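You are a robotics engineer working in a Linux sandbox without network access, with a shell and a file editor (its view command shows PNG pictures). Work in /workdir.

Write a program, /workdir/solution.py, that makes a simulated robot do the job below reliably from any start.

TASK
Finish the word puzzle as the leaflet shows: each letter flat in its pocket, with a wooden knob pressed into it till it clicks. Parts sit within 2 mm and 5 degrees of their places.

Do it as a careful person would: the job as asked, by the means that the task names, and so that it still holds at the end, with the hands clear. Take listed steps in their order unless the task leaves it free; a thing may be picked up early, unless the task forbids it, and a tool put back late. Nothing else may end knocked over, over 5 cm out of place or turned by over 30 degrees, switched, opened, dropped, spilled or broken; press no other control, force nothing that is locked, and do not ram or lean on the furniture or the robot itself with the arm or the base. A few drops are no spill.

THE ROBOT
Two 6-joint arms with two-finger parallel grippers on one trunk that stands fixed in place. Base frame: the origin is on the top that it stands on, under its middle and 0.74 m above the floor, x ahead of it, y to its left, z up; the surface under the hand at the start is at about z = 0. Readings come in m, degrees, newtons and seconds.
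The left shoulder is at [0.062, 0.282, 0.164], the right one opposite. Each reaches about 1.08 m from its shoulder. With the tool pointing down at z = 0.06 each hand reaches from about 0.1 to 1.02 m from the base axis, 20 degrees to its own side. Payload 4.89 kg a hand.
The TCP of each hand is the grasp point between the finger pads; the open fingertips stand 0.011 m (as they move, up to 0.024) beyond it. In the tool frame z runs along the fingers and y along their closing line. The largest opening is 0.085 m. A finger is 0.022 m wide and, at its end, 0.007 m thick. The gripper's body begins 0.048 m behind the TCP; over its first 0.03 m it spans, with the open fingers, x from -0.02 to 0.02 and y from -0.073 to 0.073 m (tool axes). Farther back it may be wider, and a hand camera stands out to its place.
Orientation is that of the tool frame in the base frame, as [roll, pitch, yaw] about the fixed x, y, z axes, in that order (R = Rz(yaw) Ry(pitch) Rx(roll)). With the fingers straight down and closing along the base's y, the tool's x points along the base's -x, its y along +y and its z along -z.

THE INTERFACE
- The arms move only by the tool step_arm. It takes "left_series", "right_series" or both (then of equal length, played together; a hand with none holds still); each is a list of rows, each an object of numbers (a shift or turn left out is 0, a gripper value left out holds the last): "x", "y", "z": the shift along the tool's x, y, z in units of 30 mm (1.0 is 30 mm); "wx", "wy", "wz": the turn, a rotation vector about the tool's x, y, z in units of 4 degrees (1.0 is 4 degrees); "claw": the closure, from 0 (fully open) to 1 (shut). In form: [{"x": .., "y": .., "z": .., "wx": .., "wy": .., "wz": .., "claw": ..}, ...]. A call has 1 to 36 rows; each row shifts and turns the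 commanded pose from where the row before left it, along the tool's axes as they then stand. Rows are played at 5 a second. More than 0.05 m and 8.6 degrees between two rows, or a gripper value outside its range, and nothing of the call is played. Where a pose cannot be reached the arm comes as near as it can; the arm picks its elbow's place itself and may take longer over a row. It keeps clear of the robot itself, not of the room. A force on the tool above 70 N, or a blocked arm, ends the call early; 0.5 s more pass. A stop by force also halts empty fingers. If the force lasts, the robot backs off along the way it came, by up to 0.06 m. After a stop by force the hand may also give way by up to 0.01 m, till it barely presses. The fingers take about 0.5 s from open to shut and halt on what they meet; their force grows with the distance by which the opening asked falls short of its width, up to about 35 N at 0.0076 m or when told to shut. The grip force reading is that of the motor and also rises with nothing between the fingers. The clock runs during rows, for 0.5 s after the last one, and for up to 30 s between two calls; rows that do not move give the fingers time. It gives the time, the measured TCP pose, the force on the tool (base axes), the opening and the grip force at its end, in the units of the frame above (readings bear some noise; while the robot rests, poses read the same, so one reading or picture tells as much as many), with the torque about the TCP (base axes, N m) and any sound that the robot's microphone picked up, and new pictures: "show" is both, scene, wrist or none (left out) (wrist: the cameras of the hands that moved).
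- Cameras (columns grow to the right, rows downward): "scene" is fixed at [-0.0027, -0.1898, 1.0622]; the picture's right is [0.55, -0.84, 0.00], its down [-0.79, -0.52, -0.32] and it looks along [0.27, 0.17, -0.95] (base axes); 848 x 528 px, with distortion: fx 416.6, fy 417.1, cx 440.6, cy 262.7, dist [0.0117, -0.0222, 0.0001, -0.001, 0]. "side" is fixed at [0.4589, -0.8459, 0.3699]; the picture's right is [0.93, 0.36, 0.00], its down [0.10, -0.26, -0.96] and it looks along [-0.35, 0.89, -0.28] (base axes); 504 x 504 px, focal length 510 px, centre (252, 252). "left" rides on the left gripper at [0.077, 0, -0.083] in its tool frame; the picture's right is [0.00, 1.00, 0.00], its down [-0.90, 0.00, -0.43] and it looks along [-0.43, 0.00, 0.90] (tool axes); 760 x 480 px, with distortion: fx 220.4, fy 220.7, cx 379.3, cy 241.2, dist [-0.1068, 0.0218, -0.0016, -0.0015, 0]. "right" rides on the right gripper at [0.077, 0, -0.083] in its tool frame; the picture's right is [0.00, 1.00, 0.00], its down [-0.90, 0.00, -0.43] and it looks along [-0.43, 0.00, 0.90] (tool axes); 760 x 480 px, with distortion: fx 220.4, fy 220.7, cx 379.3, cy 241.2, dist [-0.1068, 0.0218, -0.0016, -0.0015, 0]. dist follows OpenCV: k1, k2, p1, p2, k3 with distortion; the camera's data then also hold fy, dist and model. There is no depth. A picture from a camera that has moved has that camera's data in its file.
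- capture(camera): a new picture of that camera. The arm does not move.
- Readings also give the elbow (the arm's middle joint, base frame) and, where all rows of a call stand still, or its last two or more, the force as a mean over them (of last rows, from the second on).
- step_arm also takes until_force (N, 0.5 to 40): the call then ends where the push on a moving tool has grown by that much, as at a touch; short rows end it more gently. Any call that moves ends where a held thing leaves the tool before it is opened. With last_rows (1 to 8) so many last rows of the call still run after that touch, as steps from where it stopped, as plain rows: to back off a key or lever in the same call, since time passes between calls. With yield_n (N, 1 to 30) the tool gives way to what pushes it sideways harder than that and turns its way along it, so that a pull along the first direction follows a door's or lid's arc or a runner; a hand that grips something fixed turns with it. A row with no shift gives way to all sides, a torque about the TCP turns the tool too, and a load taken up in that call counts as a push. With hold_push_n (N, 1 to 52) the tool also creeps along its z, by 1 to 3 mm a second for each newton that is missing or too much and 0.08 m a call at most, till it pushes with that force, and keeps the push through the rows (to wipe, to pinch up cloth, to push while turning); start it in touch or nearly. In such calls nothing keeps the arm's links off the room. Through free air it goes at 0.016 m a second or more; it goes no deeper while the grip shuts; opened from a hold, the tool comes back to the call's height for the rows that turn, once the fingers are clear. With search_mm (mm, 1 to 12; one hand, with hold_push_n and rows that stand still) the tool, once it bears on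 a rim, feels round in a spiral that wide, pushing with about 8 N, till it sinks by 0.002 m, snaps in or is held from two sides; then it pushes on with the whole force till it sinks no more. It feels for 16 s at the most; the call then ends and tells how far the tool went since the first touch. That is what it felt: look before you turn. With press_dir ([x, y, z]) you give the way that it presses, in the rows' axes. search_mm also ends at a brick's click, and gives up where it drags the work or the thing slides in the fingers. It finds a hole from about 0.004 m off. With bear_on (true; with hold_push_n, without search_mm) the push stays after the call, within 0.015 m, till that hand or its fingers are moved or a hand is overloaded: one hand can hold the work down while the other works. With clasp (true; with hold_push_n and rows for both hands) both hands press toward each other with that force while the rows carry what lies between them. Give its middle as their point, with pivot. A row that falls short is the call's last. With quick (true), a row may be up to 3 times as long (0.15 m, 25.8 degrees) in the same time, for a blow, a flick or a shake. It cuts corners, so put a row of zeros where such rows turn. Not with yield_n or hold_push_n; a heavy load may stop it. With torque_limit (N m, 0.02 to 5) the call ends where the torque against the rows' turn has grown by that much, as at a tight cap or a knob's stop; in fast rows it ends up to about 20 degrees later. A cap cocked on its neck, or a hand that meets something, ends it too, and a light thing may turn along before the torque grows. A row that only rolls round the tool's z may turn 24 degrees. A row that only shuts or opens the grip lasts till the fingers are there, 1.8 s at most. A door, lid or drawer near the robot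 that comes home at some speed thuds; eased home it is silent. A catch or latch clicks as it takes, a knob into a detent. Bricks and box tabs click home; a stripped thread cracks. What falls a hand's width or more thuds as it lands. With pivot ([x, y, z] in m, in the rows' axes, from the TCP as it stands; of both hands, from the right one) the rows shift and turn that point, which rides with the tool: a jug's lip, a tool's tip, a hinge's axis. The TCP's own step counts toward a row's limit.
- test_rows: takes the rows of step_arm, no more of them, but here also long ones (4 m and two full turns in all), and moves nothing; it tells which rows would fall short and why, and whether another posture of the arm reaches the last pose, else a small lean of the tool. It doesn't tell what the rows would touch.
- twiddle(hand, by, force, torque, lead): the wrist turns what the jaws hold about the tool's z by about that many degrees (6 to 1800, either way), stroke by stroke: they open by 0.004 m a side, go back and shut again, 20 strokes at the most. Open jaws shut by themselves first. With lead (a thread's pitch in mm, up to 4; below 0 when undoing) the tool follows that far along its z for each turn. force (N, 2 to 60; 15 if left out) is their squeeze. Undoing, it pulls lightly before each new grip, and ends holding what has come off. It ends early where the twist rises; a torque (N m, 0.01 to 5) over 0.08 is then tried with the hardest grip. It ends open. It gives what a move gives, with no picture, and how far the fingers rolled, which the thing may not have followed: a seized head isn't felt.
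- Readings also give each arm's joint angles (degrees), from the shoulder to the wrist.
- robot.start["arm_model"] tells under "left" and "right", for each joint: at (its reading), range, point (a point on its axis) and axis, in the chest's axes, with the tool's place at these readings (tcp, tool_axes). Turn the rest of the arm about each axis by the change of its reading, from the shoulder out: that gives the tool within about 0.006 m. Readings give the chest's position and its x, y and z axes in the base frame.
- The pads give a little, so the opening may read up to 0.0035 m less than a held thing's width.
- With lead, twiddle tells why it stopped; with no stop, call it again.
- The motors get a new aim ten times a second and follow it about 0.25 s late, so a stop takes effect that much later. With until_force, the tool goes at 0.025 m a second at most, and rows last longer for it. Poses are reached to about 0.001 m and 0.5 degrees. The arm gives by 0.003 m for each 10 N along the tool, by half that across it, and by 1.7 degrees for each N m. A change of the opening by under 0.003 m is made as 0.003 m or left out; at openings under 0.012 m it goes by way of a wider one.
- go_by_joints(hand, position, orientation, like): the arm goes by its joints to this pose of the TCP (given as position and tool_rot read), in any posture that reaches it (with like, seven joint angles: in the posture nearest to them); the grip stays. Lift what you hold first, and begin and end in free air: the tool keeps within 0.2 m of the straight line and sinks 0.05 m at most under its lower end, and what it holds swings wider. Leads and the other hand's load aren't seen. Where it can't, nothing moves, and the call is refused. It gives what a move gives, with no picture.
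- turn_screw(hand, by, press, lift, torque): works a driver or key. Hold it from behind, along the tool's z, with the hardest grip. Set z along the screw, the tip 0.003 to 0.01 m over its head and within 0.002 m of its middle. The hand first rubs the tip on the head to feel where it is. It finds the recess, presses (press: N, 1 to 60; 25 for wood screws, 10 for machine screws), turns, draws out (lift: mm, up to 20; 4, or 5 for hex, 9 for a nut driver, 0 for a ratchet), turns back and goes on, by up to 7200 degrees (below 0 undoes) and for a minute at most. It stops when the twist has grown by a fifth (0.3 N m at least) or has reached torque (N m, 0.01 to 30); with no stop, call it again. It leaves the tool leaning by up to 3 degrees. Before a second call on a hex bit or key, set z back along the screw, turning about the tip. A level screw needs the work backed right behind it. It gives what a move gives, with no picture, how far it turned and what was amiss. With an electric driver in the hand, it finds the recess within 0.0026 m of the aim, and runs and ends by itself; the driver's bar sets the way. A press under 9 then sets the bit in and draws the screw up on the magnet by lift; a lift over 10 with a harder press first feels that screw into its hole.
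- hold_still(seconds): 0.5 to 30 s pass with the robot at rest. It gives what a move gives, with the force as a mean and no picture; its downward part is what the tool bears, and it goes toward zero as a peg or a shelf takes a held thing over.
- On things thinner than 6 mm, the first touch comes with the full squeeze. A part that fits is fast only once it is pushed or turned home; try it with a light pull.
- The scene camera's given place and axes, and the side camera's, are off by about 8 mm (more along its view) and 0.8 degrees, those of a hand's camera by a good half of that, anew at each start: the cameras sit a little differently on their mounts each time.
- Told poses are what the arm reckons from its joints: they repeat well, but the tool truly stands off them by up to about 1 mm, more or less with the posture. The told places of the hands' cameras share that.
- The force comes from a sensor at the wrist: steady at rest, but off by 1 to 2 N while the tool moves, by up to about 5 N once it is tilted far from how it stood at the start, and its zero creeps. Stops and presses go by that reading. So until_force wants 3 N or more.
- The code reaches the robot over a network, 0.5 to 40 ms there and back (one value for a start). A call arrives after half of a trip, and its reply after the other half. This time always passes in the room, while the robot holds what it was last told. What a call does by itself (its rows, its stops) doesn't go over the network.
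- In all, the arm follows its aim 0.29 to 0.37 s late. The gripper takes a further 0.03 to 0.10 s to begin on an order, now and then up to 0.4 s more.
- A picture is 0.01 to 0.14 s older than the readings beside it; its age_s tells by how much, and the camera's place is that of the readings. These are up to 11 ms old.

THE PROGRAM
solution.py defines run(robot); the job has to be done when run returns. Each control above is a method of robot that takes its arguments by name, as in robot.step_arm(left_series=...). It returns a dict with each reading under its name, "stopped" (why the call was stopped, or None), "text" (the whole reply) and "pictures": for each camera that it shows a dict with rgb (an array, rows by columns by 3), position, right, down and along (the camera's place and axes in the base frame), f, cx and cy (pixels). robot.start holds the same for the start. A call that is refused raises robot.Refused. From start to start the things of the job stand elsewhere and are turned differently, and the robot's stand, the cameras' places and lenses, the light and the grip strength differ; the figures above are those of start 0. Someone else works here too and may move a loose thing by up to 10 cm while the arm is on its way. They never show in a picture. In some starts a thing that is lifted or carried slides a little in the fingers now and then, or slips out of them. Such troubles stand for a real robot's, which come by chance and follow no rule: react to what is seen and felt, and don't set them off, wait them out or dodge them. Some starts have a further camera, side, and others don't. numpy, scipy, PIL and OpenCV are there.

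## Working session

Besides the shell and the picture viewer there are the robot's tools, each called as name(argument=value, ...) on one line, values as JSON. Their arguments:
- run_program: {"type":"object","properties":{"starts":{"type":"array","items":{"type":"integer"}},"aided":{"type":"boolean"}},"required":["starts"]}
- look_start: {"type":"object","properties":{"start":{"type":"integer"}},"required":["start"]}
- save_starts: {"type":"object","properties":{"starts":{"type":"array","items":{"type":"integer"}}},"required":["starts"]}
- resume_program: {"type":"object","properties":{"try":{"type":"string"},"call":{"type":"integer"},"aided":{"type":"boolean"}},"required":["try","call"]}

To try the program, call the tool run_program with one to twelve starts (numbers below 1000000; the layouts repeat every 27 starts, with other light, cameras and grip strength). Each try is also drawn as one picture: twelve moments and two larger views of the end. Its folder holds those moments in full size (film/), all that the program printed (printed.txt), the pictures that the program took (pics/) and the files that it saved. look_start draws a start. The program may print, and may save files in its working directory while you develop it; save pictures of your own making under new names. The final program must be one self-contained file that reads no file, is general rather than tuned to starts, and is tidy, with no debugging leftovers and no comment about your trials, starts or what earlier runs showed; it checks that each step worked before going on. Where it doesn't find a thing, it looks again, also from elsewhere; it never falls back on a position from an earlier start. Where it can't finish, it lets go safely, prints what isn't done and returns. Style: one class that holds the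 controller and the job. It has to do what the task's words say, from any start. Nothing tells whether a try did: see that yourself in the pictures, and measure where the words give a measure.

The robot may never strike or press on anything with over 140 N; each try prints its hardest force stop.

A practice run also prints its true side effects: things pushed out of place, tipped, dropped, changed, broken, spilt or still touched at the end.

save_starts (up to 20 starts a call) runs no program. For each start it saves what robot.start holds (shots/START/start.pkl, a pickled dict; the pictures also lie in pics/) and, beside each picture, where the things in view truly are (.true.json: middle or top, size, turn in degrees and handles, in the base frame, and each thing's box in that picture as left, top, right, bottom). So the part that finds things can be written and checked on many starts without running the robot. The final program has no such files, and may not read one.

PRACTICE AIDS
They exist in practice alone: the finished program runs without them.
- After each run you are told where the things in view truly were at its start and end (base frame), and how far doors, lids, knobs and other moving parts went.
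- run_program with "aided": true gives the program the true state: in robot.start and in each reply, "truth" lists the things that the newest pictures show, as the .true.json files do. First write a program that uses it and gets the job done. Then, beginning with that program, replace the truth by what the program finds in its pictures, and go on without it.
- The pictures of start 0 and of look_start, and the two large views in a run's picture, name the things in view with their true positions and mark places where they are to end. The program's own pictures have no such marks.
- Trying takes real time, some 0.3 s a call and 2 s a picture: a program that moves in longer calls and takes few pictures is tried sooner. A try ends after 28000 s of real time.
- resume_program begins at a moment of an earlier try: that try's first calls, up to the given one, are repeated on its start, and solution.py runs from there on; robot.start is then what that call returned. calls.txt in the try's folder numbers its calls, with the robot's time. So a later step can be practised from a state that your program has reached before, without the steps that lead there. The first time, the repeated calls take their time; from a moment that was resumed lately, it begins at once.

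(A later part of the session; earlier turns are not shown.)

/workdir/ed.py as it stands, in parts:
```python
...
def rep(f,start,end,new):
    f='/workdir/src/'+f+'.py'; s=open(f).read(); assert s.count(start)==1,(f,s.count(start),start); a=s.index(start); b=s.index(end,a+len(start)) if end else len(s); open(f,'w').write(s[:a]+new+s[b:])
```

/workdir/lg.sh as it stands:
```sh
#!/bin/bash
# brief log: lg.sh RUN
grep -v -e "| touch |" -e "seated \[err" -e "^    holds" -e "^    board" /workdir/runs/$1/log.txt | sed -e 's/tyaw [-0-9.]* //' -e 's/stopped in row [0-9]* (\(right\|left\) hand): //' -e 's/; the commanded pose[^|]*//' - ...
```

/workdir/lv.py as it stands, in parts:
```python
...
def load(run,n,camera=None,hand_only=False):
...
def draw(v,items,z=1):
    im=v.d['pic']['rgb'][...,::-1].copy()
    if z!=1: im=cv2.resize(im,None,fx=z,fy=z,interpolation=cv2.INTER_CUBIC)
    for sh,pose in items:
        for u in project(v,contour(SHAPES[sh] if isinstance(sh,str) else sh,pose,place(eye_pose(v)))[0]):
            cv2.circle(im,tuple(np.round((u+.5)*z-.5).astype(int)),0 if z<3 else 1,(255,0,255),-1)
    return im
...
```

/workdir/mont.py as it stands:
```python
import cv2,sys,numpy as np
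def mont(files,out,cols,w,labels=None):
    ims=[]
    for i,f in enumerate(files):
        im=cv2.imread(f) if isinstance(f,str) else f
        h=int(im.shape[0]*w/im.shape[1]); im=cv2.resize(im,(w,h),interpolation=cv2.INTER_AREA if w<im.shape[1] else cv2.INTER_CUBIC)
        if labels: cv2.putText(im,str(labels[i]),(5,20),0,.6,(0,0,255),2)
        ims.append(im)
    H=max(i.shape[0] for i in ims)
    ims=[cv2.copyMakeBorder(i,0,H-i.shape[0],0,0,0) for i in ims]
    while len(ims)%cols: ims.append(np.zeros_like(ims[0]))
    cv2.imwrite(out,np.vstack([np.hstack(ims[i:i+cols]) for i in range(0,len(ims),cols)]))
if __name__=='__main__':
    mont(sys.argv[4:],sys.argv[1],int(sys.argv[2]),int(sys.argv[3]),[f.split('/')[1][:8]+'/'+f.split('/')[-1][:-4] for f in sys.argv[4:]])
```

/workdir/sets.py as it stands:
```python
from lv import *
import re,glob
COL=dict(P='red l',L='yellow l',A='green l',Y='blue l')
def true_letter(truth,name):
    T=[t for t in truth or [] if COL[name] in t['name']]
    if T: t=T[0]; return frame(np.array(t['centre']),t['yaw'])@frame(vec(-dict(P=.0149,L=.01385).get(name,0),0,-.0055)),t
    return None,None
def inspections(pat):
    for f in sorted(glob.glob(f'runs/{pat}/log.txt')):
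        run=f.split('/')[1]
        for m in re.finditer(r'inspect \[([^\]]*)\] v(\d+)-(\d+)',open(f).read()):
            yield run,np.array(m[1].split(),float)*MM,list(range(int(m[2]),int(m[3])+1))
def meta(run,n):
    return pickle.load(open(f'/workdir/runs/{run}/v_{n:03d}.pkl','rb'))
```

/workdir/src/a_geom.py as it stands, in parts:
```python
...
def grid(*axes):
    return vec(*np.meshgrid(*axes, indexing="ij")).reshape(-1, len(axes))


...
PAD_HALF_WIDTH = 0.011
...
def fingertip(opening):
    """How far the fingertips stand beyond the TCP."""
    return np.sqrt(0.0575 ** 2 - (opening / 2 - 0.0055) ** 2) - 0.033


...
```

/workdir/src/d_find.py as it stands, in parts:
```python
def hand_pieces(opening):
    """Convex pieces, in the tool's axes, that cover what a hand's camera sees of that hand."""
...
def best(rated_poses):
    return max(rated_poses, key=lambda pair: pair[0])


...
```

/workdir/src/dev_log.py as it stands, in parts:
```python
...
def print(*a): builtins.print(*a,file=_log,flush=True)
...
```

```bash
cd /workdir && cat src/c_camera.py src/d_find.py
```

```text
# ---------------------------------------------------------------- pictures

# Log ratios red/green and green/blue against the table top; then where the likeness ramps up and down, as shares
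# of that colour: from grey toward it, beyond it, and aside from it.
COLOURS = {"P": ((1.05, -0.08), (0.3, 0.65), (2.0, 3.0), (0.25, 0.45)),
           "L": ((0.17, 1.1), (0.4, 0.7), (2.0, 3.0), (0.15, 0.3)),
           "A": ((-0.58, 0.63), (0.25, 0.65), (2.0, 3.0), (0.3, 0.55)),
           "Y": ((-0.37, -0.65), (0.25, 0.65), (2.0, 3.0), (0.3, 0.55)),
           "wood": ((0.14, 0.21), (0.25, 0.62), (1.7, 2.2), (0.28, 0.52)),
           "brown": ((0.28, 0.2), (0.3, 0.7), (1.6, 2.0), (0.25, 0.45))}
BALL = unit(np.delete(grid([-1, 0, 1], [-1, 0, 1], [-1, 0, 1]), 13, 0))


def ramp(value, start, end):
    return np.clip((value - start) / (end - start), 0, 1)


def make_view(picture, camera):
    """A picture with its camera's data, and a mask of where it is open to the table."""
    red, green, blue = cv2.split(cv2.GaussianBlur(np.log(picture["rgb"].astype(np.float32) + 4), (0, 0), 0.7))
    return Record(told=from_axes(np.array(picture["position"]), unit(picture["right"]), unit(picture["along"])),
                  focal=np.array([picture["f"], picture.get("fy", picture["f"])]), camera=camera, layers={},
                  centre=np.array([picture["cx"], picture["cy"]]), distortion=picture.get("dist", np.zeros(5)),
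                  tint=np.dstack([red - green, green - blue]), light=(red + green + blue) / 3,
                  open=np.pad(np.ones_like(red)[2:-2, 2:-2], 2), backdrop=np.full_like(red, 99))


def cover(view, pieces):
    """A view without what convex pieces, each given by its corners, hide in it."""
    mask, eye = np.ones_like(view.open), eye_pose(view)
    for piece in pieces:
        ahead = piece[unit(piece - place(eye)) @ eye[:3, 2] > 0.3]
        if len(ahead) > 2:
            cv2.fillConvexPoly(mask, cv2.convexHull(project(view, ahead).astype(np.int32)), 0)
    return altered(view, open=view.open * cv2.erode(mask, np.ones((5, 5))))


def with_backdrop(view, board, flats):
    """A view that knows by how many pixels each of its pixels lies outside the bare wood of the board."""
    def outlines(name, pose, level):
        return [np.int32(8 * project(view, carried(pose, loop + level * SHAPES[name].top * UP))) for loop in SHAPES[name].loops]

    wood = cv2.fillPoly(np.zeros(view.open.shape, np.uint8), outlines("board", board, 1.0), 1, shift=3)
    for flat, level in itertools.product(flats, (0.5, 0.75, 1.0)):
        cv2.fillPoly(wood, outlines(flat.name, flat.pose, level), 0, shift=3)
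    return altered(view, backdrop=np.clip(signed_distance(wood), -99, 99))


def capsule_pieces(body, some):
    balls = np.linspace(body.a[some], body.b[some], 5, axis=1)[:, :, None] + body.radius[some, None, None, None] * BALL
    balls[..., 2] = np.maximum(balls[..., 2], 2 * HEAD_RADIUS)
    return list(np.concatenate([balls[:, :-1], balls[:, 1:]], 2).reshape(-1, 2 * len(BALL), 3))


def solid_pieces(body):
    corners = grid([0, 1], [0, 1], [-1, 2])
    return [carried(body.pose, (cell + corners * 2 / 3) * (body.half + body.rounding))
            for cell in grid([-1, -1 / 3, 1 / 3], [-1, -1 / 3, 1 / 3], [-1 / 3])]


def eye_pose(view):
    """Where the camera of a view stood: its told pose, corrected by its calibration."""
    return view.told @ view.camera.correction


def project(view, points):
    """Pixel (column, row) of base-frame points; far outside the picture for those behind the camera."""
    pose = eye_pose(view)
    local = (points - place(pose)) @ pose[:3, :3]
    x, y = np.moveaxis(local[..., :2] / np.maximum(local[..., 2:], 1e-4), -1, 0)
    k1, k2, p1, p2, k3 = view.distortion
    rr = np.minimum(x * x + y * y, 100.0)
    gain = 1 + rr * (k1 + rr * (k2 + rr * k3))
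    bent = vec(x * gain + 2 * p1 * x * y + p2 * (rr + 2 * x * x), y * gain + p1 * (rr + 2 * y * y) + 2 * p2 * x * y)
    return np.clip(bent * view.focal + view.centre, -1e4, 1e4).astype(np.float32)


def plane(centre, half, step):
    """A level grid (nx, ny, 3) about a point."""
    x, y = (np.arange(-round(size / step), round(size / step) + 1) * step for size in np.broadcast_to(half, 2))
    return centre + vec(x[:, None], y, 0)


def table_tint(views, points):
    """The commonest tint over points of the table: the white balance of a camera."""
    seen = [(view, project(view, points)) for view in views]
    tints = np.concatenate([sample(view.tint, pixels)[sample(view.open, pixels) > 0.9] for view, pixels in seen])
    tint = np.median(tints, 0)
    for radius in (0.15, 0.1, 0.06):
        tint = np.median(tints[length(tints - tint) < radius], 0)
    return tint


def layers(view, colour):
    """How like a colour each pixel is, and an image that is higher on things of that colour than round them.

    Of a letter only the bright top face counts, without its walls and its hole.
    """
    if colour not in view.layers:
        (a, b), toward, beyond, aside = COLOURS[colour]
        share, off = cv2.split(cv2.transform(view.tint - view.camera.white.astype(np.float32),
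                                             np.array([[a, b], [b, -a]]) / (a * a + b * b)))
        off = np.abs(cv2.GaussianBlur(off, (0, 0), 1.2))
        field = like = ramp(share, *toward) * (1 - ramp(share, *beyond)) * (1 - ramp(off, *aside))
        shade = cv2.dilate(view.light - 3 * (like < 0.8), np.ones((9, 9) if colour in WORD else (21, 21))) - view.light
        if colour in WORD:
            field = like = like * ramp(shade, 0.9, 0.3)
        if colour == "wood":
            like = like * ramp(shade, 1.3, 0.8)
            field = ramp(share, *toward) * (1 - ramp(off, 0.8, 1.5)) + view.light
        view.layers[colour] = like, field - view.light * (colour == "brown")
    return view.layers[colour]


# ---------------------------------------------------------------- finding and fitting things

SOFT_SLOPE = {"wood": 30.0}


def evidence(views, measure, points):
    """The mean over views of measure(view, pixels) on a level grid, the nearer and steeper views counting more."""
    total, weights = 0.0, 1e-6
    for view in views:
        pixels, sight = project(view, points), place(eye_pose(view)) - points
        weight = (sample(view.open, pixels) * (sight[..., 2] / dot(sight, sight)) ** 3)[..., None]
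        total, weights = total + weight * measure(view, pixels), weights + weight
    return np.float32(total / weights)


def saturated_slope(values, step, soft):
    slope = np.dstack(np.gradient(cv2.GaussianBlur(values, (0, 0), 0.6), step))
    return slope / (length(slope)[..., None] + soft)


def peaks(scores, spacing, least, count):
    """Indices of the highest cells of a grid that top all those within a spacing."""
    window = np.ones((2 * int(spacing) + 1,) * 2)
    cells = np.argwhere((scores >= cv2.dilate(scores, window)) & (scores > least))
    return sorted(map(tuple, cells), key=lambda cell: -scores[cell])[:count]


def edges(view, shape, pose, reach):
    """For the contour points that a view shows: how far out the nearest edge lies, and how clear it is.

    The edges of the board's wood are not taken for a knob's, and against that wood a knob may be lighter or darker.
    """
    eye = place(eye_pose(view))
    points, normals = contour(shape, pose, eye)
    pixel = length(points - eye) / view.focal[0]
    spacing = np.maximum(reach, 1.5 * pixel)[:, None] / 8
    steps = np.arange(-10, 11)
    across = points[:, None] + (spacing * steps)[..., None] * normals[:, None]
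    pixels = project(view, across)
    profile = sample(layers(view, shape.colour)[1], pixels, cv2.INTER_CUBIC)
    slope = (profile[:, :-4] + profile[:, 1:-3] - profile[:, 3:-1] - profile[:, 4:]) / (6 * spacing)
    usable = np.ones(slope.shape, bool)
    if shape.loops is None:
        gap = sample(view.backdrop, pixels)
        inward, gap = (gap[:, :-4] - gap[:, 4:]) * pixel[:, None] > 1.2 * spacing, gap[:, 2:-2]
        usable = (np.abs(gap) > 3.3) | inward
        slope = cv2.GaussianBlur(slope * usable, (1, 5), 1.2)
        slope = np.where(gap < -3.3, np.abs(slope), slope * usable)
    slope, steps = np.maximum(slope, 0), steps[2:-2]
    clear = slope ** 2 / (slope ** 2 + SOFT_SLOPE.get(shape.colour, 60.0) ** 2)
    peak = (clear * (1 - 0.3 * (steps / 8) ** 2)).argmax(1)
    near = slope ** 3 * (np.abs(steps - steps[peak, None]) <= np.maximum(1.3 * pixel[:, None] / spacing, 1))
    offset = dot(near, steps) / (near.sum(1) + 1e-9) * spacing[:, 0]
    shown = (sample(view.open, pixels[:, 7:14]).min(1) > 0.9) & usable[:, 8]
    return Record(points=points[shown], normals=normals[shown], pixel=pixel[shown], offset=offset[shown],
                  clear=clear[np.arange(len(peak)), peak][shown], support=clear[shown, 6:11].max(1), share=shown.mean())


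def lever(pose, points, normals):
    """How a twist in a pose's axes moves points along their normals."""
    return np.c_[normals @ pose[:3, :3], np.cross(points - place(pose), normals) @ pose[:3, :3] * np.radians(1)]


FLAT = np.array([0.03, 0.03, 1e-6, 1e-3, 1e-3, 20.0])
LOOSE = np.array([0.01, 0.01, 0.01, 1e-3, 20.0, 30.0])
RESTING = np.array([0.01, 0.01, 0.3 * MM, 1e-3, 1.0, 30.0])
ASKEW = np.array([0.01, 0.01, 0.01, 10.0, 10.0, 10.0])
NEAR_FLAT = np.array([2 * MM, 2 * MM, 1e-6, 1e-3, 1e-3, 2.0])
NEAR_LYING = np.array([0.7 * MM, 0.7 * MM, 0.05 * MM, 1e-3, 0.2, 3.0])
STANDING = np.array([2 * MM, MM, MM, 1e-3, 2.0, 2.0])
BOARD_PLAY = np.array([0.2 * MM, 0.2 * MM, 1e-6, 1e-3, 1e-3, 0.1])
HELD_LETTER = np.array([MM, MM, 0.1 * MM, 0.5, 0.5, 2.0])
HELD_KNOB = np.array([0.3 * MM, 0.3 * MM, 0.1 * MM, 1e-3, 0.5, 1.0])
MOUNTING = np.array([0.005, 0.005, 0.005, 0.6, 0.6, 0.6])


def fit(views, shape, pose, freedom, reaches=(4, 3, 2, 1.5, 1.5), calibrate=False):
    """A pose moved onto the edges in the views, each of its six ways about as far as its freedom allows.

    With calibrate, the correction of the views' camera is fitted along with it.
    """
    camera, start = views[0].camera, pose
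    spread = np.r_[freedom, MOUNTING if calibrate else np.full(6, 1e-9)]
    for reach in reaches:
        moved = np.r_[to_twist(inverse(start) @ pose), to_twist(camera.correction) * calibrate] / spread
        rows, offsets, weights, scales = [], [], [], []
        for view in views:
            seen = edges(view, shape, pose, reach * MM)
            rows.append(np.c_[lever(pose, seen.points, seen.normals), -lever(eye_pose(view), seen.points, seen.normals)])
            offsets.append(seen.offset)
            weights.append(seen.clear ** 2 / seen.pixel ** 2 * 2)
            scales.append(np.maximum(seen.pixel * 0.7, reach * MM / 4))
        rows, offsets, weights, scales = (np.concatenate(a) for a in (rows, offsets, weights, scales))
        rows, change = rows * spread, np.zeros(12)
        for _ in range(4):
            trust = weights / (1 + ((offsets - rows @ change) / (scales * 2)) ** 2) ** 2
            change = np.linalg.solve((rows.T * trust) @ rows + np.eye(12), (rows.T * trust) @ offsets - moved)
        pose = pose @ from_twist(change[:6] * spread[:6])
        if calibrate:
            camera.correction = camera.correction @ from_twist(change[6:] * spread[6:])
    return pose


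def agreement(views, shape, pose):
    """From 0 to 1, how well the views bear a pose out, the nearer ones counting more."""
    score, total = 0.0, 1e-9
    for view in views:
        seen = edges(view, shape, pose, 1.5 * MM)
        if seen.share > 0.18:
            inside = project(view, seen.points - seen.normals * 2.2 * MM)
            weight = seen.share / seen.pixel.mean() ** 3
            score += weight * (seen.support * sample(layers(view, shape.colour)[0], inside)).mean()
            total += weight
    return score / total


def find_flat(views, shape, centre, half, step, turn_step=10):
    """The likeliest (agreement, pose) of a flat thing that lies within a half size of a point."""
    def measure(view, pixels):
        like, field = (sample(layer, pixels) for layer in layers(view, shape.colour))
        return np.dstack([saturated_slope(field, step, 60.0), like])

    points, angles = plane(centre + shape.top * UP, half, step), np.arange(0, 360, turn_step)
    slope_x, slope_y, like = cv2.split(evidence(views, measure, points))
    rim = sum(length(loop - np.roll(loop, 1, 0)).sum() for loop in shape.loops)
    image = (like - 1) / stencil(shape.loops, 0, step).sum()
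    image -= (np.gradient(slope_x, axis=0) + np.gradient(slope_y, axis=1)) * step / rim
    scores = np.array([cv2.filter2D(image, -1, stencil(shape.loops, angle, step), borderType=cv2.BORDER_REPLICATE)
                       for angle in angles])
    poses = [fit(views, shape, frame(points[i, j] - shape.top * UP, angles[scores[:, i, j].argmax()]), FLAT)
             for i, j in peaks(scores.max(0), 6 * MM / step, -0.4, 3)]
    return best([(0.0, frame(centre))] + [(agreement(views, shape, pose), pose) for pose in poses])


def hand_pieces(opening):
    """Convex pieces, in the tool's axes, that cover what a hand's camera sees of that hand."""
    half, tip, across = opening / 2, fingertip(opening), [-0.0125, 0.0125]
    pad = grid([-PAD_HALF_WIDTH, PAD_HALF_WIDTH], [half, half + 0.008], [tip, tip - 0.038])
    link = np.r_[grid(across, [half, half + 0.032], [tip - 0.04]), grid([-0.02, 0.02], [0.004, 0.06 + 0.8 * half], [-0.085])]
    body = np.r_[grid([-0.02, 0.02], [-0.025, 0.025], [-0.052]), grid([-0.038, 0.038], [-0.04, 0.04], [-0.08])]
    return [body] + [piece * [1, side, 1] for piece in (pad, link) for side in (-1, 1)]


def best(rated_poses):
    return max(rated_poses, key=lambda pair: pair[0])


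def afloat(points, solids):
    """From 0 to 1, how far a thing with these points is from resting on the table or on flat things."""
    sunk = (ground(points, solids, 2 * MM) - points[:, 2]).max()
    return ramp(max(solid_gap(points, solids + [TABLE]).min(), sunk), 2 * MM, 7 * MM)


def find_part(views, thing, board, solids):
    """(agreement, pose) of a letter or the block near where it was: flat, in its pocket, on the board or propped up."""
    shape, floor = SHAPES[thing.name], middle(thing) * [1, 1, 0]
    by_board = thing.name in WORD and outline_gap(SHAPES["base"], carried(inverse(board), floor[None]))[0] < 0.05

    def rated(pose, doubt=0.0):
        return agreement(views, shape, pose) - doubt - afloat(carried(pose, points_of(thing.name)), solids), pose

    found = [rated(fit(views, shape, frame(place(thing.pose) * [1, 1, 0], yaw(thing.pose)), FLAT))]
    if by_board:
        found.append(rated(fit(views, shape, board @ POCKET[thing.name], NEAR_FLAT)))
    if best(found)[0] < 0.7:
        found += [rated(find_flat(views, shape, floor + level * UP, 0.13, 2.5 * MM)[1], 0.03)
                  for level in (0.0, BOARD_TOP)[:1 + by_board]]
    if thing.name in WORD:
        found += [rated(fit(views, shape, pose, ASKEW, (6, 5, 4, 3, 2, 1.5)), 0.06) for _, pose in found]
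    return best(found)


def knob_spots(views, solids, centre, half, step):
    """(strength, point) of the wood-coloured spots with edges that the board does not account for, best first."""
    def measure(view, pixels):
        like, field = (sample(layer, pixels) for layer in layers(view, "wood"))
        blur = np.maximum(step * view.focal[0] / length(points - place(eye_pose(view))), 1)
        apart = np.abs(sample(view.backdrop, pixels)) > 2.5 * blur
        edged = ramp(length(saturated_slope(field, step, 30.0)), 0.25, 0.75) * cv2.GaussianBlur(like, (0, 0), 1.0)
        return np.dstack([edged * apart, apart])

    points = plane(centre * [1, 1, 0], half, step)
    points[..., 2] = cv2.GaussianBlur(ground(points, solids, -2 * MM), (0, 0), 4 * MM / step) + 7 * MM
    edged, apart = cv2.split(cv2.GaussianBlur(evidence(views, measure, points), (0, 0), 5.5 * MM / step))
    strength = edged / (apart + 0.2)
    return [(strength[cell], points[cell]) for cell in peaks(strength, 9 * MM / step, 0.22, 10)]


def fit_knob(views, solids, spot):
    """(agreement, pose) of a knob at a spot: lying on what is under it, or else propped up or standing."""
    shape = SHAPES["knob"]

    def rated(pose, doubt=0.0):
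        return agreement(views, shape, pose) - doubt - 0.5 * afloat(carried(pose, KNOB_POINTS), solids), pose

    def lying(pose, reaches):
        return fit(views, shape, rested(pose, solids), RESTING, reaches)

    def slid(pose):
        return [rated(lying(lying(pose @ frame(vec(slide * MM, 0, 0)), (2, 2)), (1.5, 1.5))) for slide in (-6, -3, 0, 3, 6)]

    guesses = [lying(frame(spot - 7 * MM * heading(angle), angle), (6, 4, 3)) for angle in range(0, 360, 30)]
    guesses.sort(key=lambda pose: -rated(pose)[0])
    found = [result for pose in guesses[:3] for result in slid(pose)]
    if 0.45 < best(found)[0] < 0.95:
        found += [result for turn in (168, 180, 192)
                  for result in slid(best(found)[1] @ frame(vec(7 * MM, 0, 0), turn) @ frame(vec(-7 * MM, 0, 0)))]
    found += [rated(fit(views, shape, pose, LOOSE), 0.06) for pose in guesses[:3]]
    floor = spot * [1, 1, 0] + ground(spot[None], solids) * UP
    found += [rated(fit(views, shape, frame(floor + height * UP, 0, dip), LOOSE), 0.1)
              for height, dip in ((5 * MM, -90), (19 * MM, 90))]
    return best(found)


def same_knob(pose, other):
    return solid_gap(carried(pose, vec([0, 7, 14], 0, 0) * MM), knob_solids(other)).min() < 0


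def fit_standing_knob(views, letter):
    """(agreement, pose) of a knob that stands in a letter's hole, straight or cocked."""
    leans = [(0, 0, PEG_ROOT), (0, 0, PEG_TIP - 2 * MM), *grid(np.arange(0, 360, 60), [10, 20], [PEG_TIP - 2 * MM])]
    guesses = [frame(hole_of(letter), azimuth, 90 - lean) @ frame(vec(-height, 0, 0)) for azimuth, lean, height in leans]
    poses = [fit(views, SHAPES["knob"], pose, STANDING, (3, 2, 1.5, 1.5)) for pose in guesses]
    return best([(agreement(views, SHAPES["knob"], pose), pose) for pose in poses])


def find_knobs(views, solids, centre, half):
    """Poses of the knobs within a half size of a point."""
    found = [fit_knob(views, solids, spot) for _, spot in knob_spots(views, solids, centre, half, 1.2 * MM)[:5]]
    poses = []
    for score, pose in sorted(found, key=lambda pair: -pair[0]):
        doubt = 0.25 * ramp(length((place(pose) - centre)[:2]), 0.045, 0.08)
        if score - doubt > 0.62 and not any(same_knob(pose, other) for other in poses):
            poses.append(pose)
    return poses


def find_tall(views, bands, centre, angles, count):
    """(score, pose) of tall things, known by level bands (height, outlines) in which all views show the same edges."""
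    step, scores = 4 * MM, 0.0
    for height, loops in bands:
        points = plane(centre + height * UP, (0.55, 0.8), step)
        pixels = [project(view, points) for view in views]
        shown = np.array([sample(view.open, at) for view, at in zip(views, pixels)])
        slopes = shown[..., None] * [saturated_slope(sample(view.light, at), step, 6.0) for view, at in zip(views, pixels)]
        shared = (dot(slopes.sum(0), slopes.sum(0)) - dot(slopes, slopes).sum(0)) / (shown.sum(0) ** 2 - shown.sum(0) + 2)
        stencils = [stencil(loops, angle, step) for angle in angles]
        scores = scores + np.array([cv2.filter2D(np.float32(shared), -1, band / band.sum() / len(bands),
                                                 borderType=cv2.BORDER_CONSTANT) for band in stencils])
    return [(scores[:, i, j].max(), frame(points[i, j] * [1, 1, 0], angles[scores[:, i, j].argmax()]))
            for i, j in peaks(scores.max(0), 0.2 / step, 0.0, count)]


def rectangle(half_x, half_y, x=0.0):
    return vec(x + half_x * np.array([1, -1, -1, 1]), half_y * np.array([1, 1, -1, -1]), 0)


def find_furniture(views, board):
    """Solids round the leaflet, which leans back behind the board, and the supply boxes to either side."""
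    centre, slope = place(board) + [0.1, 0, 0], np.tan(np.radians(LEAFLET_SLOPE))
    bands = [(z, [rectangle(2.5 * MM, LEAFLET_HALF[1], z / slope)]) for z in np.arange(0.015, 0.25, 0.02)]
    solids = [solid(foot @ frame(0 * UP, 0, -LEAFLET_SLOPE) @ frame(LEAFLET_HALF * [1, 0, -1]), LEAFLET_HALF + [0, 0.015, 0],
                    5 * MM) for _, foot in find_tall(views, bands, centre, np.arange(-36, 37, 2), 1)]
    for half in BOX_HALVES:
        rim = [rectangle(*half[:2] + 3 * MM), rectangle(*half[:2] - 3 * MM)]
        solids += [solid(shifted(foot, half[2] * UP), half, 8 * MM)
                   for score, foot in find_tall(views, [(2 * half[2], rim)], centre, np.arange(0, 180, 3), 6)
                   if score > 0.12 and abs(place(foot)[1] - centre[1]) > 0.38]
    return solids
```

```bash
cd /workdir && python lv.py 022_start15 19 22 23 50 195,60,7,45 && ./lg.sh 022_start15 400 | sed -n 2p; ./lg.sh 022_start15 200 | tail -45
```

```text
scan 11 P(271.4,-137.1,-0.0 y-68.7 d-0.0 r0.0) L(481.0,177.0,-0.0 y-94.8 d-0.0 r-0.0) A(260.9,348.4,-0.0 y23.3 d-0.0 r0.0) Y(147.0,-115.6,-0.0 y34.0 d0.0 r-0.0) block(383.9,110.2,-0.0 y-90.0 d-0.0 r-0.0) k[194.9 64.5 7. ]0.54 k[148.9 262.5 7. ]0.49 k[458.9 50.5 7. ]0.46 k[448.9 306.5 7. ]0.45 k[ 64.9 594.5 7. ]0.33 k[ 54.9 630.5 7. ]0.30 k[ 82.9 574.5 7. ]0.25 furn [65.5 12.3 11.2] [34.8 61.1 2.8]
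 <come 0.98> lower short -0.1 take
 <look 0.88> <look 0.90> in hand v86 w15.6 [-0.4 -1.5 -0. -0.4 0. -0.8] Y(262.0,14.2,54.1 y-90.7 d-0.2 r-0.6) [err [-2. 0.2 -0.4] tilt 0]
 lower short 3.0 lay_in
inspect [268.5 14. 11.5] v87-89 t551.8
inspect [ 64.9 594.5 7. ] v90-91 t558.6
inspect [197.7 63. 9.6] v92-94 t565.6
 knob(195.2,55.8,7.6 y72.3 d-11.8) [err [-1.1 0.2 0.5] tilt 101]
Setback at the Y: no grip can be had on a part.
inspect [197.6 63.3 9.3] v95-97 t572.9
 knob(195.7,56.1,6.5 y73.5 d-21.5) [err [-0.9 0.2 0.8] tilt 101]
Setback at the Y: no grip can be had on a part.
inspect [197.9 63.3 9.5] v98-100 t579.9
 knob(195.3,56.0,7.5 y71.9 d-12.4) [err [-0.9 0.3 0.5] tilt 101]
Setback at the Y: no grip can be had on a part.
inspect [197.8 63.4 9.3] v101-103 t587.1
 knob(195.5,56.2,6.6 y74.0 d-20.6) [err [-1.2 0.3 0.7] tilt 101]
Setback at the Y: no grip can be had on a part.
inspect [197.6 63.4 9.4] v104-106 t594.4
 knob(195.2,55.9,7.5 y72.2 d-11.7) [err [-1.2 0.3 0.3] tilt 101]
Setback at the Y: no grip can be had on a part.
inspect [197.5 63.4 9.1] v107-109 t601.0
 knob(195.2,55.9,7.7 y72.4 d-11.3) [err [-1.1 0.3 0.4] tilt 101]
Setback at the Y: no grip can be had on a part.
inspect [197.6 63.4 9.2] v110-112 t608.9
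 knob(195.5,55.8,7.6 y72.4 d-10.6) [err [-0.8 0.3 0.2] tilt 101]
Setback at the Y: no grip can be had on a part.
inspect [197.9 63.3 9. ] v113-115 t618.6
 knob(195.3,56.0,8.0 y72.5 d-11.9) [err [-1.1 0.3 0.9] tilt 101]
Setback at the Y: no grip can be had on a part.
inspect [197.6 63.4 9.7] v116-118 t625.3
 knob(195.2,56.2,7.8 y72.6 d-11.3) [err [-1.1 0.6 0.5] tilt 101]
Setback at the Y: no grip can be had on a part.
inspect [197.6 63.7 9.3] v119-121 t634.7
 knob(195.2,56.1,7.4 y72.5 d-13.5) [err [-1.2 0.5 0.5] tilt 101]
Setback at the Y: no grip can be had on a part.
inspect [197.6 63.6 9.3] v122-124 t642.8
 knob(195.3,56.0,7.8 y72.4 d-11.3) [err [-1.1 0.4 0.5] tilt 101]
Setback at the Y: no grip can be had on a part.
inspect [197.6 63.5 9.3] v125-127 t651.0
 knob(195.3,56.3,7.8 y72.6 d-12.1) [err [-1. 0.7 0.7] tilt 101]
Setback at the Y: no grip can be had on a part.
inspect [197.7 63.7 9.4] v128-130 t657.9
 knob(195.2,56.1,7.5 y72.2 d-10.9) [err [-1.1 0.5 0.2] tilt 101]
Setback at the Y: no grip can be had on a part.
Not finished, as there were too many setbacks. Still to do: Y.
```

View /workdir/v/a.png

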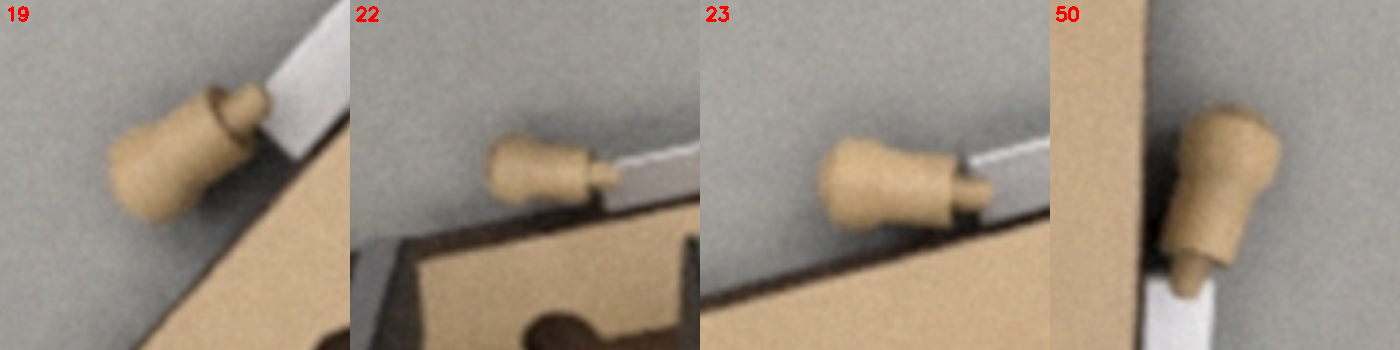

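```bash
cd /workdir && ./lg.sh 022_start14 200 | head -30; echo ======; ./lg.sh 022_start13 200 | grep -n -B7 -A1 "Setback\|left the tool" | head -70
```

```text
 <cali 0.99>calibrate right 5 B(165.0,159.4,0.0 y-90.0 d0.0 r0.0) [-0.3 -5.9 1.7 0.7 0.2 0.1]
scan 11 P(86.3,-52.2,0.0 y-8.1 d0.0 r0.0) L(191.0,395.3,0.0 y-90.0 d0.0 r0.0) A(319.8,339.0,0.0 y-166.7 d0.0 r-0.0) Y(11.5,131.2,0.0 y16.6 d-0.0 r-0.0) block(284.9,159.2,0.0 y-90.0 d-0.0 r-0.0) k[164.
inspect [164. 223.4 18.1] v11-13 t59.5
 knob(151.9,222.7,19.0 y23.2 d7.2) [err [ 1.1 -1.8 -0.2] tilt 83]
take right knob(151.9,222.7,19.0 y23.2 d7.2) az-157 lean0 w15.0 open27.0 cost0.8 v14
 <come 0.72> lower short 0.5 take
 lower short 3.1 set_down
inspect [ 96.3 -51. 5.5] v15-17 t90.8
 P(86.2,-52.8,-0.0 y-8.1 d0.0 r-0.0) [err [-0.1 -0.9 -0.5] tilt 0]
take right P(86.2,-52.8,-0.0 y-8.1 d0.0 r-0.0) az172 lean30 w49.2 open61.2 cost4.4 v18
 <come 0.97> lower short 0.0 take
Setback at the P: the grip is not the one planned.
inspect [ 95.9 -50.4 4.3] v19-21 t110.9
 P(78.6,-51.2,-0.0 y-8.0 d-0.0 r0.0) [err [ 0.4 -1.2 -0.5] tilt 0]
take right P(78.6,-51.2,-0.0 y-8.0 d-0.0 r0.0) az172 lean30 w49.2 open61.2 cost4.4 v22
 <come 0.97> lower short -0.8 take
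Setback at the P: the grip is not the one planned.
inspect [ 87.8 -48.9 4. ] v23-25 t131.4
 P(69.6,-50.6,-0.0 y-7.5 d0.0 r-0.0) [err [ 0.4 -0.5 -0.5] tilt 0]
take right P(69.6,-50.6,-0.0 y-7.5 d0.0 r-0.0) az172 lean30 w49.2 open61.2 cost5.7 v26
 <come 0.99> lower short 0.6 take
 send | the held thing left the tool| [ 95.8 -45.7 33. ] w37.1 [ 2.5 -2.1 12.5]
Setback at the P: the grip is not the one planned.
inspect [ 79.4 -48.7 5.5] v27-29 t154.6
 P(62.0,-49.8,-0.0 y-7.6 d0.0 r-0.0) [err [-0.2 -0.7 -0.5] tilt 0]
take right P(62.0,-49.8,-0.0 y-7.6 d0.0 r-0.0) az172 lean42 w49.2 open61.2 cost6.1 v30
 <come 0.99> lower short 0.3 take
Setback at the P: the grip is not the one planned.
inspect [ 72.1 -48.2 5.5] v31-33 t179.5
 P(47.8,-49.4,-0.0 y-2.2 d0.0 r0.0) [err [ 0.7 -1. -0.5] tilt 0]
======
35- lower short 2.3 press
36-PRESSED P True 248.9
37-inspect [ 72.7 295.5 5.5] v35-37 t256.9
38- L(74.1,305.0,-0.0 y-51.2 d-0.0 r0.0) [err [ 1.8 0.2 -0.5] tilt 0]
39-take right L(74.1,305.0,-0.0 y-51.2 d-0.0 r0.0) az-51 lean0 w15.5 open27.5 cost3.8 v38
40- <come 0.98> lower short 0.0 take
41- <look 0.00> <look 0.00> in hand v39 w15.6 [-1.2 0.5 0. -0.1 -0. -0.7] L(216.1,210.2,55.3 y-90.8 d-0.4 r-0.1) [err [-0.1 -0.7 -0.1] tilt 0]
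42:Setback at the L: a part has shifted in the fingers.
43- lower short 0.9 recover
44-inspect [ 72.4 297. 6.5] v40-42 t288.7
45- L(74.4,306.3,-0.0 y-50.9 d-0.0 r0.0) [err [ 1.1 -0.4 -0.5] tilt 0]
46-take right L(74.4,306.3,-0.0 y-50.9 d-0.0 r0.0) az-51 lean0 w15.5 open27.5 cost3.8 v43
47- <come 0.98> lower short 0.3 take
48- <look 0.00> <look 0.00> in hand v44 w15.6 [-0.9 0.6 0. -0. -0. -0.2] L(216.0,208.8,55.7 y-90.4 d0.1 r-0.0) [err [ 0.9 -0. 0.1] tilt 1]
49:Setback at the L: a part has shifted in the fingers.
50- lower short 36.3 recover
51-inspect [ 74.4 298.7 40. ] v45-47 t323.2
52- L(82.2,297.6,-0.0 y-70.6 d-0.0 r0.0) [err [ 1.8 -0.4 -0.5] tilt 0]
53-take right L(82.2,297.6,-0.0 y-70.6 d-0.0 r0.0) az-71 lean0 w15.5 open27.5 cost5.2 v48
54- <come 0.97> lower short 0.3 take
55- <look 0.00> <look 0.00> in hand v49 w15.6 [-1. 1.2 0. -0.1 -0. -0.3] L(217.2,210.5,55.6 y-90.3 d-0.3 r0.2) [err [ 1.1 -0.3 0.1] tilt 0]
56:Setback at the L: a part has shifted in the fingers.
57- lower short 0.6 recover
58-inspect [ 79.8 291. 5.9] v50-52 t357.9
59- L(83.9,299.2,-0.0 y-69.7 d0.0 r0.0) [err [ 0.7 0.2 -0.5] tilt 0]
60-take right L(83.9,299.2,-0.0 y-69.7 d0.0 r0.0) az-70 lean-30 w65.0 open77.0 cost6.4 v53
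61- <come 0.98> lower short 0.2 take
62: send | the held thing left the tool| [ 85.8 297.1 30.3] w52.9 [ 0.2 -1.5 9.4]
63:Setback at the L: the grip is not the one planned.
64: send | the held thing left the tool| [ 85.8 297.1 30.4] w52.9 [1.1 0.6 2.5]
65-inspect [ 81.2 290.8 5.6] v54-56 t384.6
```

```bash
cd /workdir; ./lg.sh 022_start13 200 | sed -n 60,100p; cat u20.py
```

```text
take right L(83.9,299.2,-0.0 y-69.7 d0.0 r0.0) az-70 lean-30 w65.0 open77.0 cost6.4 v53
 <come 0.98> lower short 0.2 take
 send | the held thing left the tool| [ 85.8 297.1 30.3] w52.9 [ 0.2 -1.5 9.4]
Setback at the L: the grip is not the one planned.
 send | the held thing left the tool| [ 85.8 297.1 30.4] w52.9 [1.1 0.6 2.5]
inspect [ 81.2 290.8 5.6] v54-56 t384.6
 L(92.4,310.7,-0.0 y-62.7 d0.0 r0.0) [err [ 0.8 0.4 -0.5] tilt 0]
take right L(92.4,310.7,-0.0 y-62.7 d0.0 r0.0) az-63 lean-15 w15.5 open27.5 cost13.5 v57
 <come 0.99> lower short 0.2 take
 <look 0.96> <look 0.94> in hand v58 w15.6 [-0.5 -0.2 -0. 0. -0. 0.8] L(215.0,209.8,55.0 y-89.3 d0.3 r0.2) [err [ 0.2 -1. 0.4] tilt 0]
 lower short 6.8 lay_in
 <look 1.00> <look 1.00> in hand v59 w15.6 [-1. 0.3 0. -0.1 -0. -0.2] L(216.6,210.4,55.6 y-90.6 d-0.1 r0.0) [err [ 0.5 -0.5 0.1] tilt 1]
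 lower short 2.5 lay_in
inspect [209.2 202.9 11. ] v60-62 t428.1
inspect [411.2 -27.9 6.4] v63-65 t437.3
 knob(408.0,-35.3,7.8 y65.0 d6.2) [err [ 0.8 -0.1 0.8] tilt 83]
take right knob(408.0,-35.3,7.8 y65.0 d6.2) az65 lean45 w15.0 open27.0 cost6.9 v66
 <come 1.00> lower short 0.7 take
 <look 0.71> <look 0.89> in hand v67 w14.5 [ 0.3 1.8 -0.6 -0.1 6.5 -2.3] knob(209.1,209.1,90.2 y122.4 d82.7) [err [ 1.5 2.1 -0.8] tilt 1]
 lower short 4.7 stand_in
 lower short 5.0 stand_in
 lower short 3.5 stand_in
 send hold_push_n=8 | | [210.7 193.9 51.2] w14.5 [0.3 0.7 7. ]
inspect [209.8 203.4 10.5] v68-70 t494.4
 knob(207.9,210.2,38.6 y-29.8 d88.0) [err [0.2 0. 0.6] tilt 4]
press L
 lower short 6.6 press
 send hold_push_n=8 | | [209.3 209.9 65.9] w0.0 [-0.1 -0.9 7.4]
 send hold_push_n=14 | | [208.8 210.3 65. ] w0.0 [ 0.6 -1.4 13.4]
 send hold_push_n=19 | | snap [208.9 209.8 61.5] w0.0 [-0.5 -1.6 16.5]
 ASTRAY [0.2 1.3 7.6 0. 0. 0. ] [ 64.8 29.8 95.7 126. 90. -54.9]
 lower short 2.4 press
PRESSED L True 519.5
inspect [425.1 116.5 5.5] v71-73 t524.8
 A(426.3,121.4,-0.0 y-20.3 d-0.0 r0.0) [err [ 0.3 0.4 -0.5] tilt 0]
take right A(426.3,121.4,-0.0 y-20.3 d-0.0 r0.0) az-133 lean0 w53.9 open65.9 cost0.4 v74
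 <come 0.94> lower short -0.2 take
 <look 1.00> <look 0.95> in hand v75 w54.1 [-0.3 0.8 -0. 0. 0.3 -0.8] A(217.3,129.0,54.2 y-91.1 d0.2 r-0.0) [err [ 1.3 -0. -0.3] tilt 0]
 lower short 3.0 lay_in
inspect [212.2 128.4 11.5] v76-78 t556.8
inspect [379.1 288.3 7. ] v79-81 t564.9
from sets import *
ims=[]
for a in sys.argv[1:]:
    run,n=a.split(':'); n=int(n)
    v=load(run,n,hand_only=True); h=meta(run,n+1)['held'] or v.d['held']
    pose=v.d['tool']@h.pose; im=draw(v,[(h.thing.name,pose)],3)
    m=cv2.resize(v.open,None,fx=3,fy=3); im[m<.5]=im[m<.5]*.7+(60,0,0)
    ims.append(crop(v,im,middle(part(h.thing.name,pose)),100,3))
mont(ims,'v/a.png',3,420,sys.argv[1:])
```

```bash
cd /workdir && python u20.py 022_start13:39 022_start13:49 022_start13:58 022_start13:59 022_start13:67 022_start15:38
```

```text
(no output)
```

View /workdir/v/a.png

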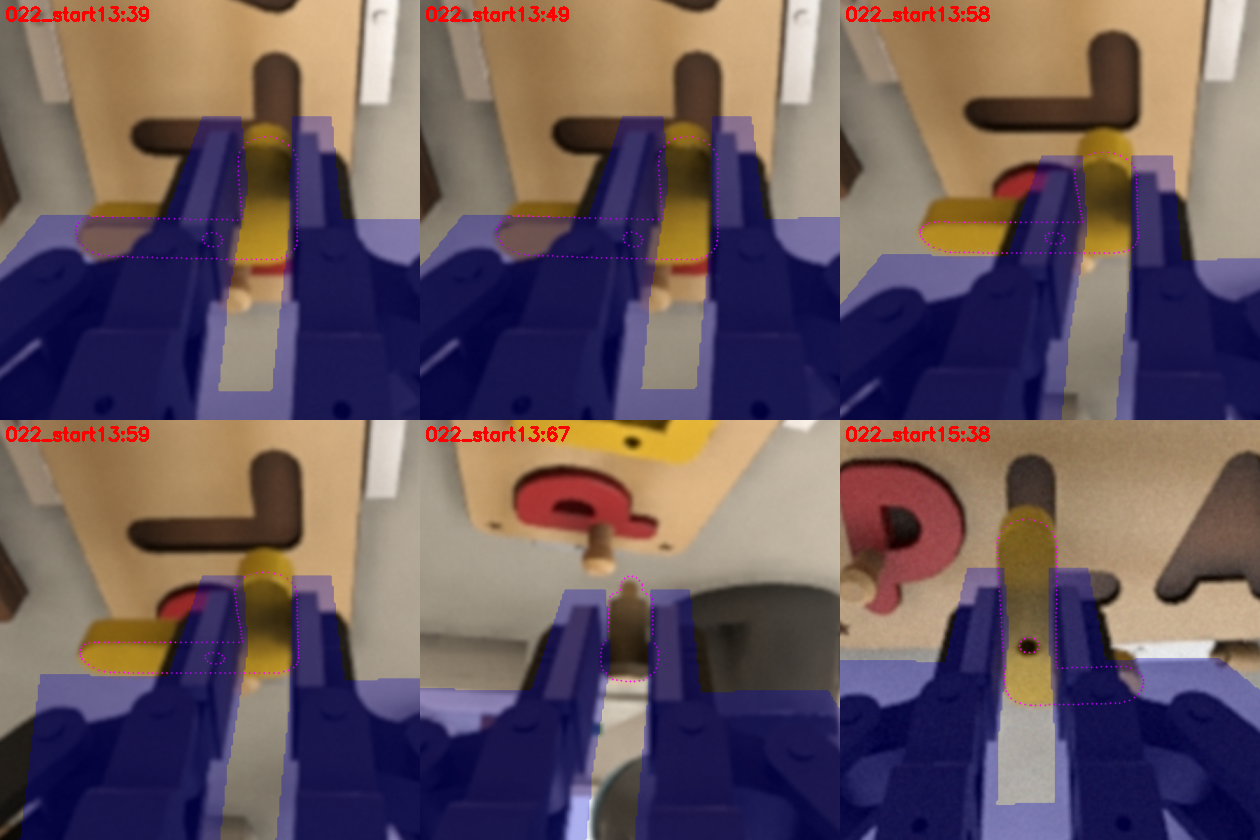

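```bash
cd /workdir && cat > u27.py <<'E'
from sets import *
ims=[]
for a in sys.argv[1:]:
    run,n=a.split(':'); n=int(n)
    v=load(run,n,hand_only=True); im=draw(v,[],2)
    m=np.uint8(cv2.resize(v.open,None,fx=2,fy=2)>.5)
    cv2.drawContours(im,cv2.findContours(m,cv2.RETR_LIST,cv2.CHAIN_APPROX_NONE)[0],-1,(0,255,0),1)
    ims.append(im[400:960,200:1320]); print(v.d['w'])
mont(ims,'v/a.png',2,800,sys.argv[1:])
E
python u27.py 022_start13:39 022_start13:75 022_start13:35 022_start13:38
```

```text
0.0156
0.0541
0.0852
0.0275
```

View /workdir/v/a.png

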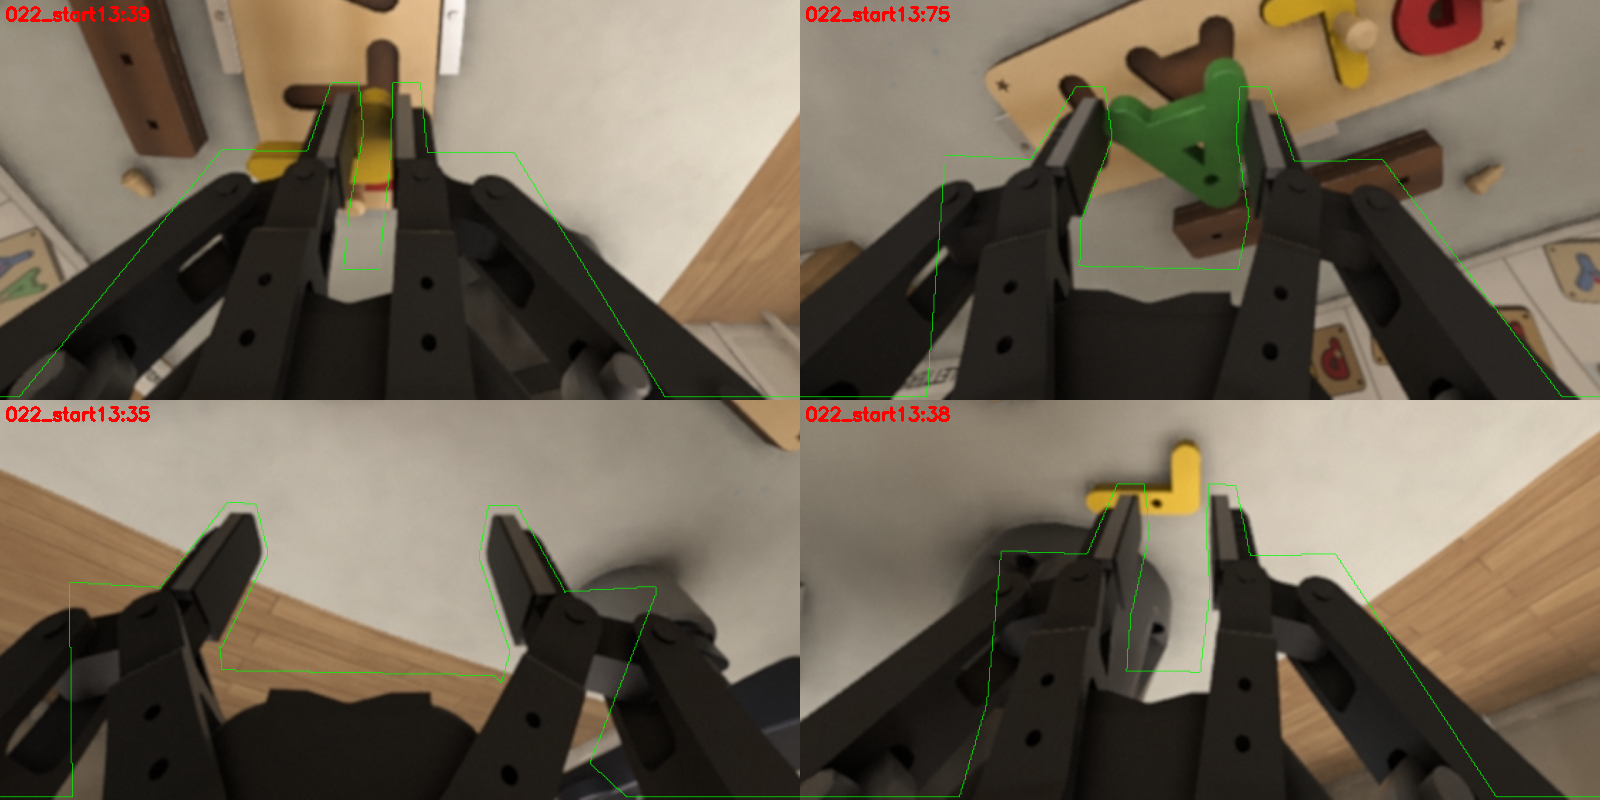

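```bash
cd /workdir && cp -r src src_bak4 && python - <<'E'
from ed import *
rep('c_camera','def hand_pieces','def best(', '''def hand_pieces(opening):
    """Convex pieces, in the tool's axes, that cover what a hand's camera sees of that hand."""
    def bar(*ends):
        return np.linspace(*(grid([-x, x], [y0, y1], [z]) for x, y0, y1, z in ends), 8).reshape(-1, 3)

    half, tip = opening / 2, fingertip(opening)
    pad = bar((PAD_HALF_WIDTH, half, half + 0.008, tip), (PAD_HALF_WIDTH, half, half + 0.009, tip - 0.038))
    inner_link = bar((0.0125, half, half + 0.015, tip - 0.041), (0.02, 0.005, 0.026, -0.085))
    outer_link = bar((0.007, half + 0.01, half + 0.032, tip - 0.046), (0.007, 0.015, 0.072, -0.068 - 0.4 * half))
    body = bar((0.018, -0.025, 0.025, -0.055), (0.038, -0.04, 0.04, -0.08))
    return [body] + [piece * [1, side, 1] for piece in (pad, inner_link, outer_link) for side in (-1, 1)]


''')
E
cat ed.py; sed -n '/^def hand_pieces/,/^def best/p' src/c_camera.py; python u27.py 022_start13:39 022_start13:75 022_start13:35 022_start15:38
```

```text
def sub(f,a,b):
    f='/workdir/src/'+f+'.py'; s=open(f).read(); assert s.count(a)==1,(f,s.count(a),a); open(f,'w').write(s.replace(a,b))
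def rep(f,start,end,new):
    f='/workdir/src/'+f+'.py'; s=open(f).read(); assert s.count(start)==1,(f,s.count(start),start); a=s.index(start); b=s.index(end,a+len(start)) if end else len(s); open(f,'w').write(s[:a]+new+s[b:])
0.0156
0.0541
0.0852
0.0156Traceback (most recent call last):
  File "<stdin>", line 2, in <module>
  File "/workdir/ed.py", line 4, in rep
    f='/workdir/src/'+f+'.py'; s=open(f).read(); assert s.count(start)==1,(f,s.count(start),start); a=s.index(start); b=s.index(end,a+len(start)) if end else len(s); open(f,'w').write(s[:a]+new+s[b:])
                                                        ^^^^^^^^^^^^^^^^^
AssertionError: ('/workdir/src/c_camera.py', 0, 'def hand_pieces')
```

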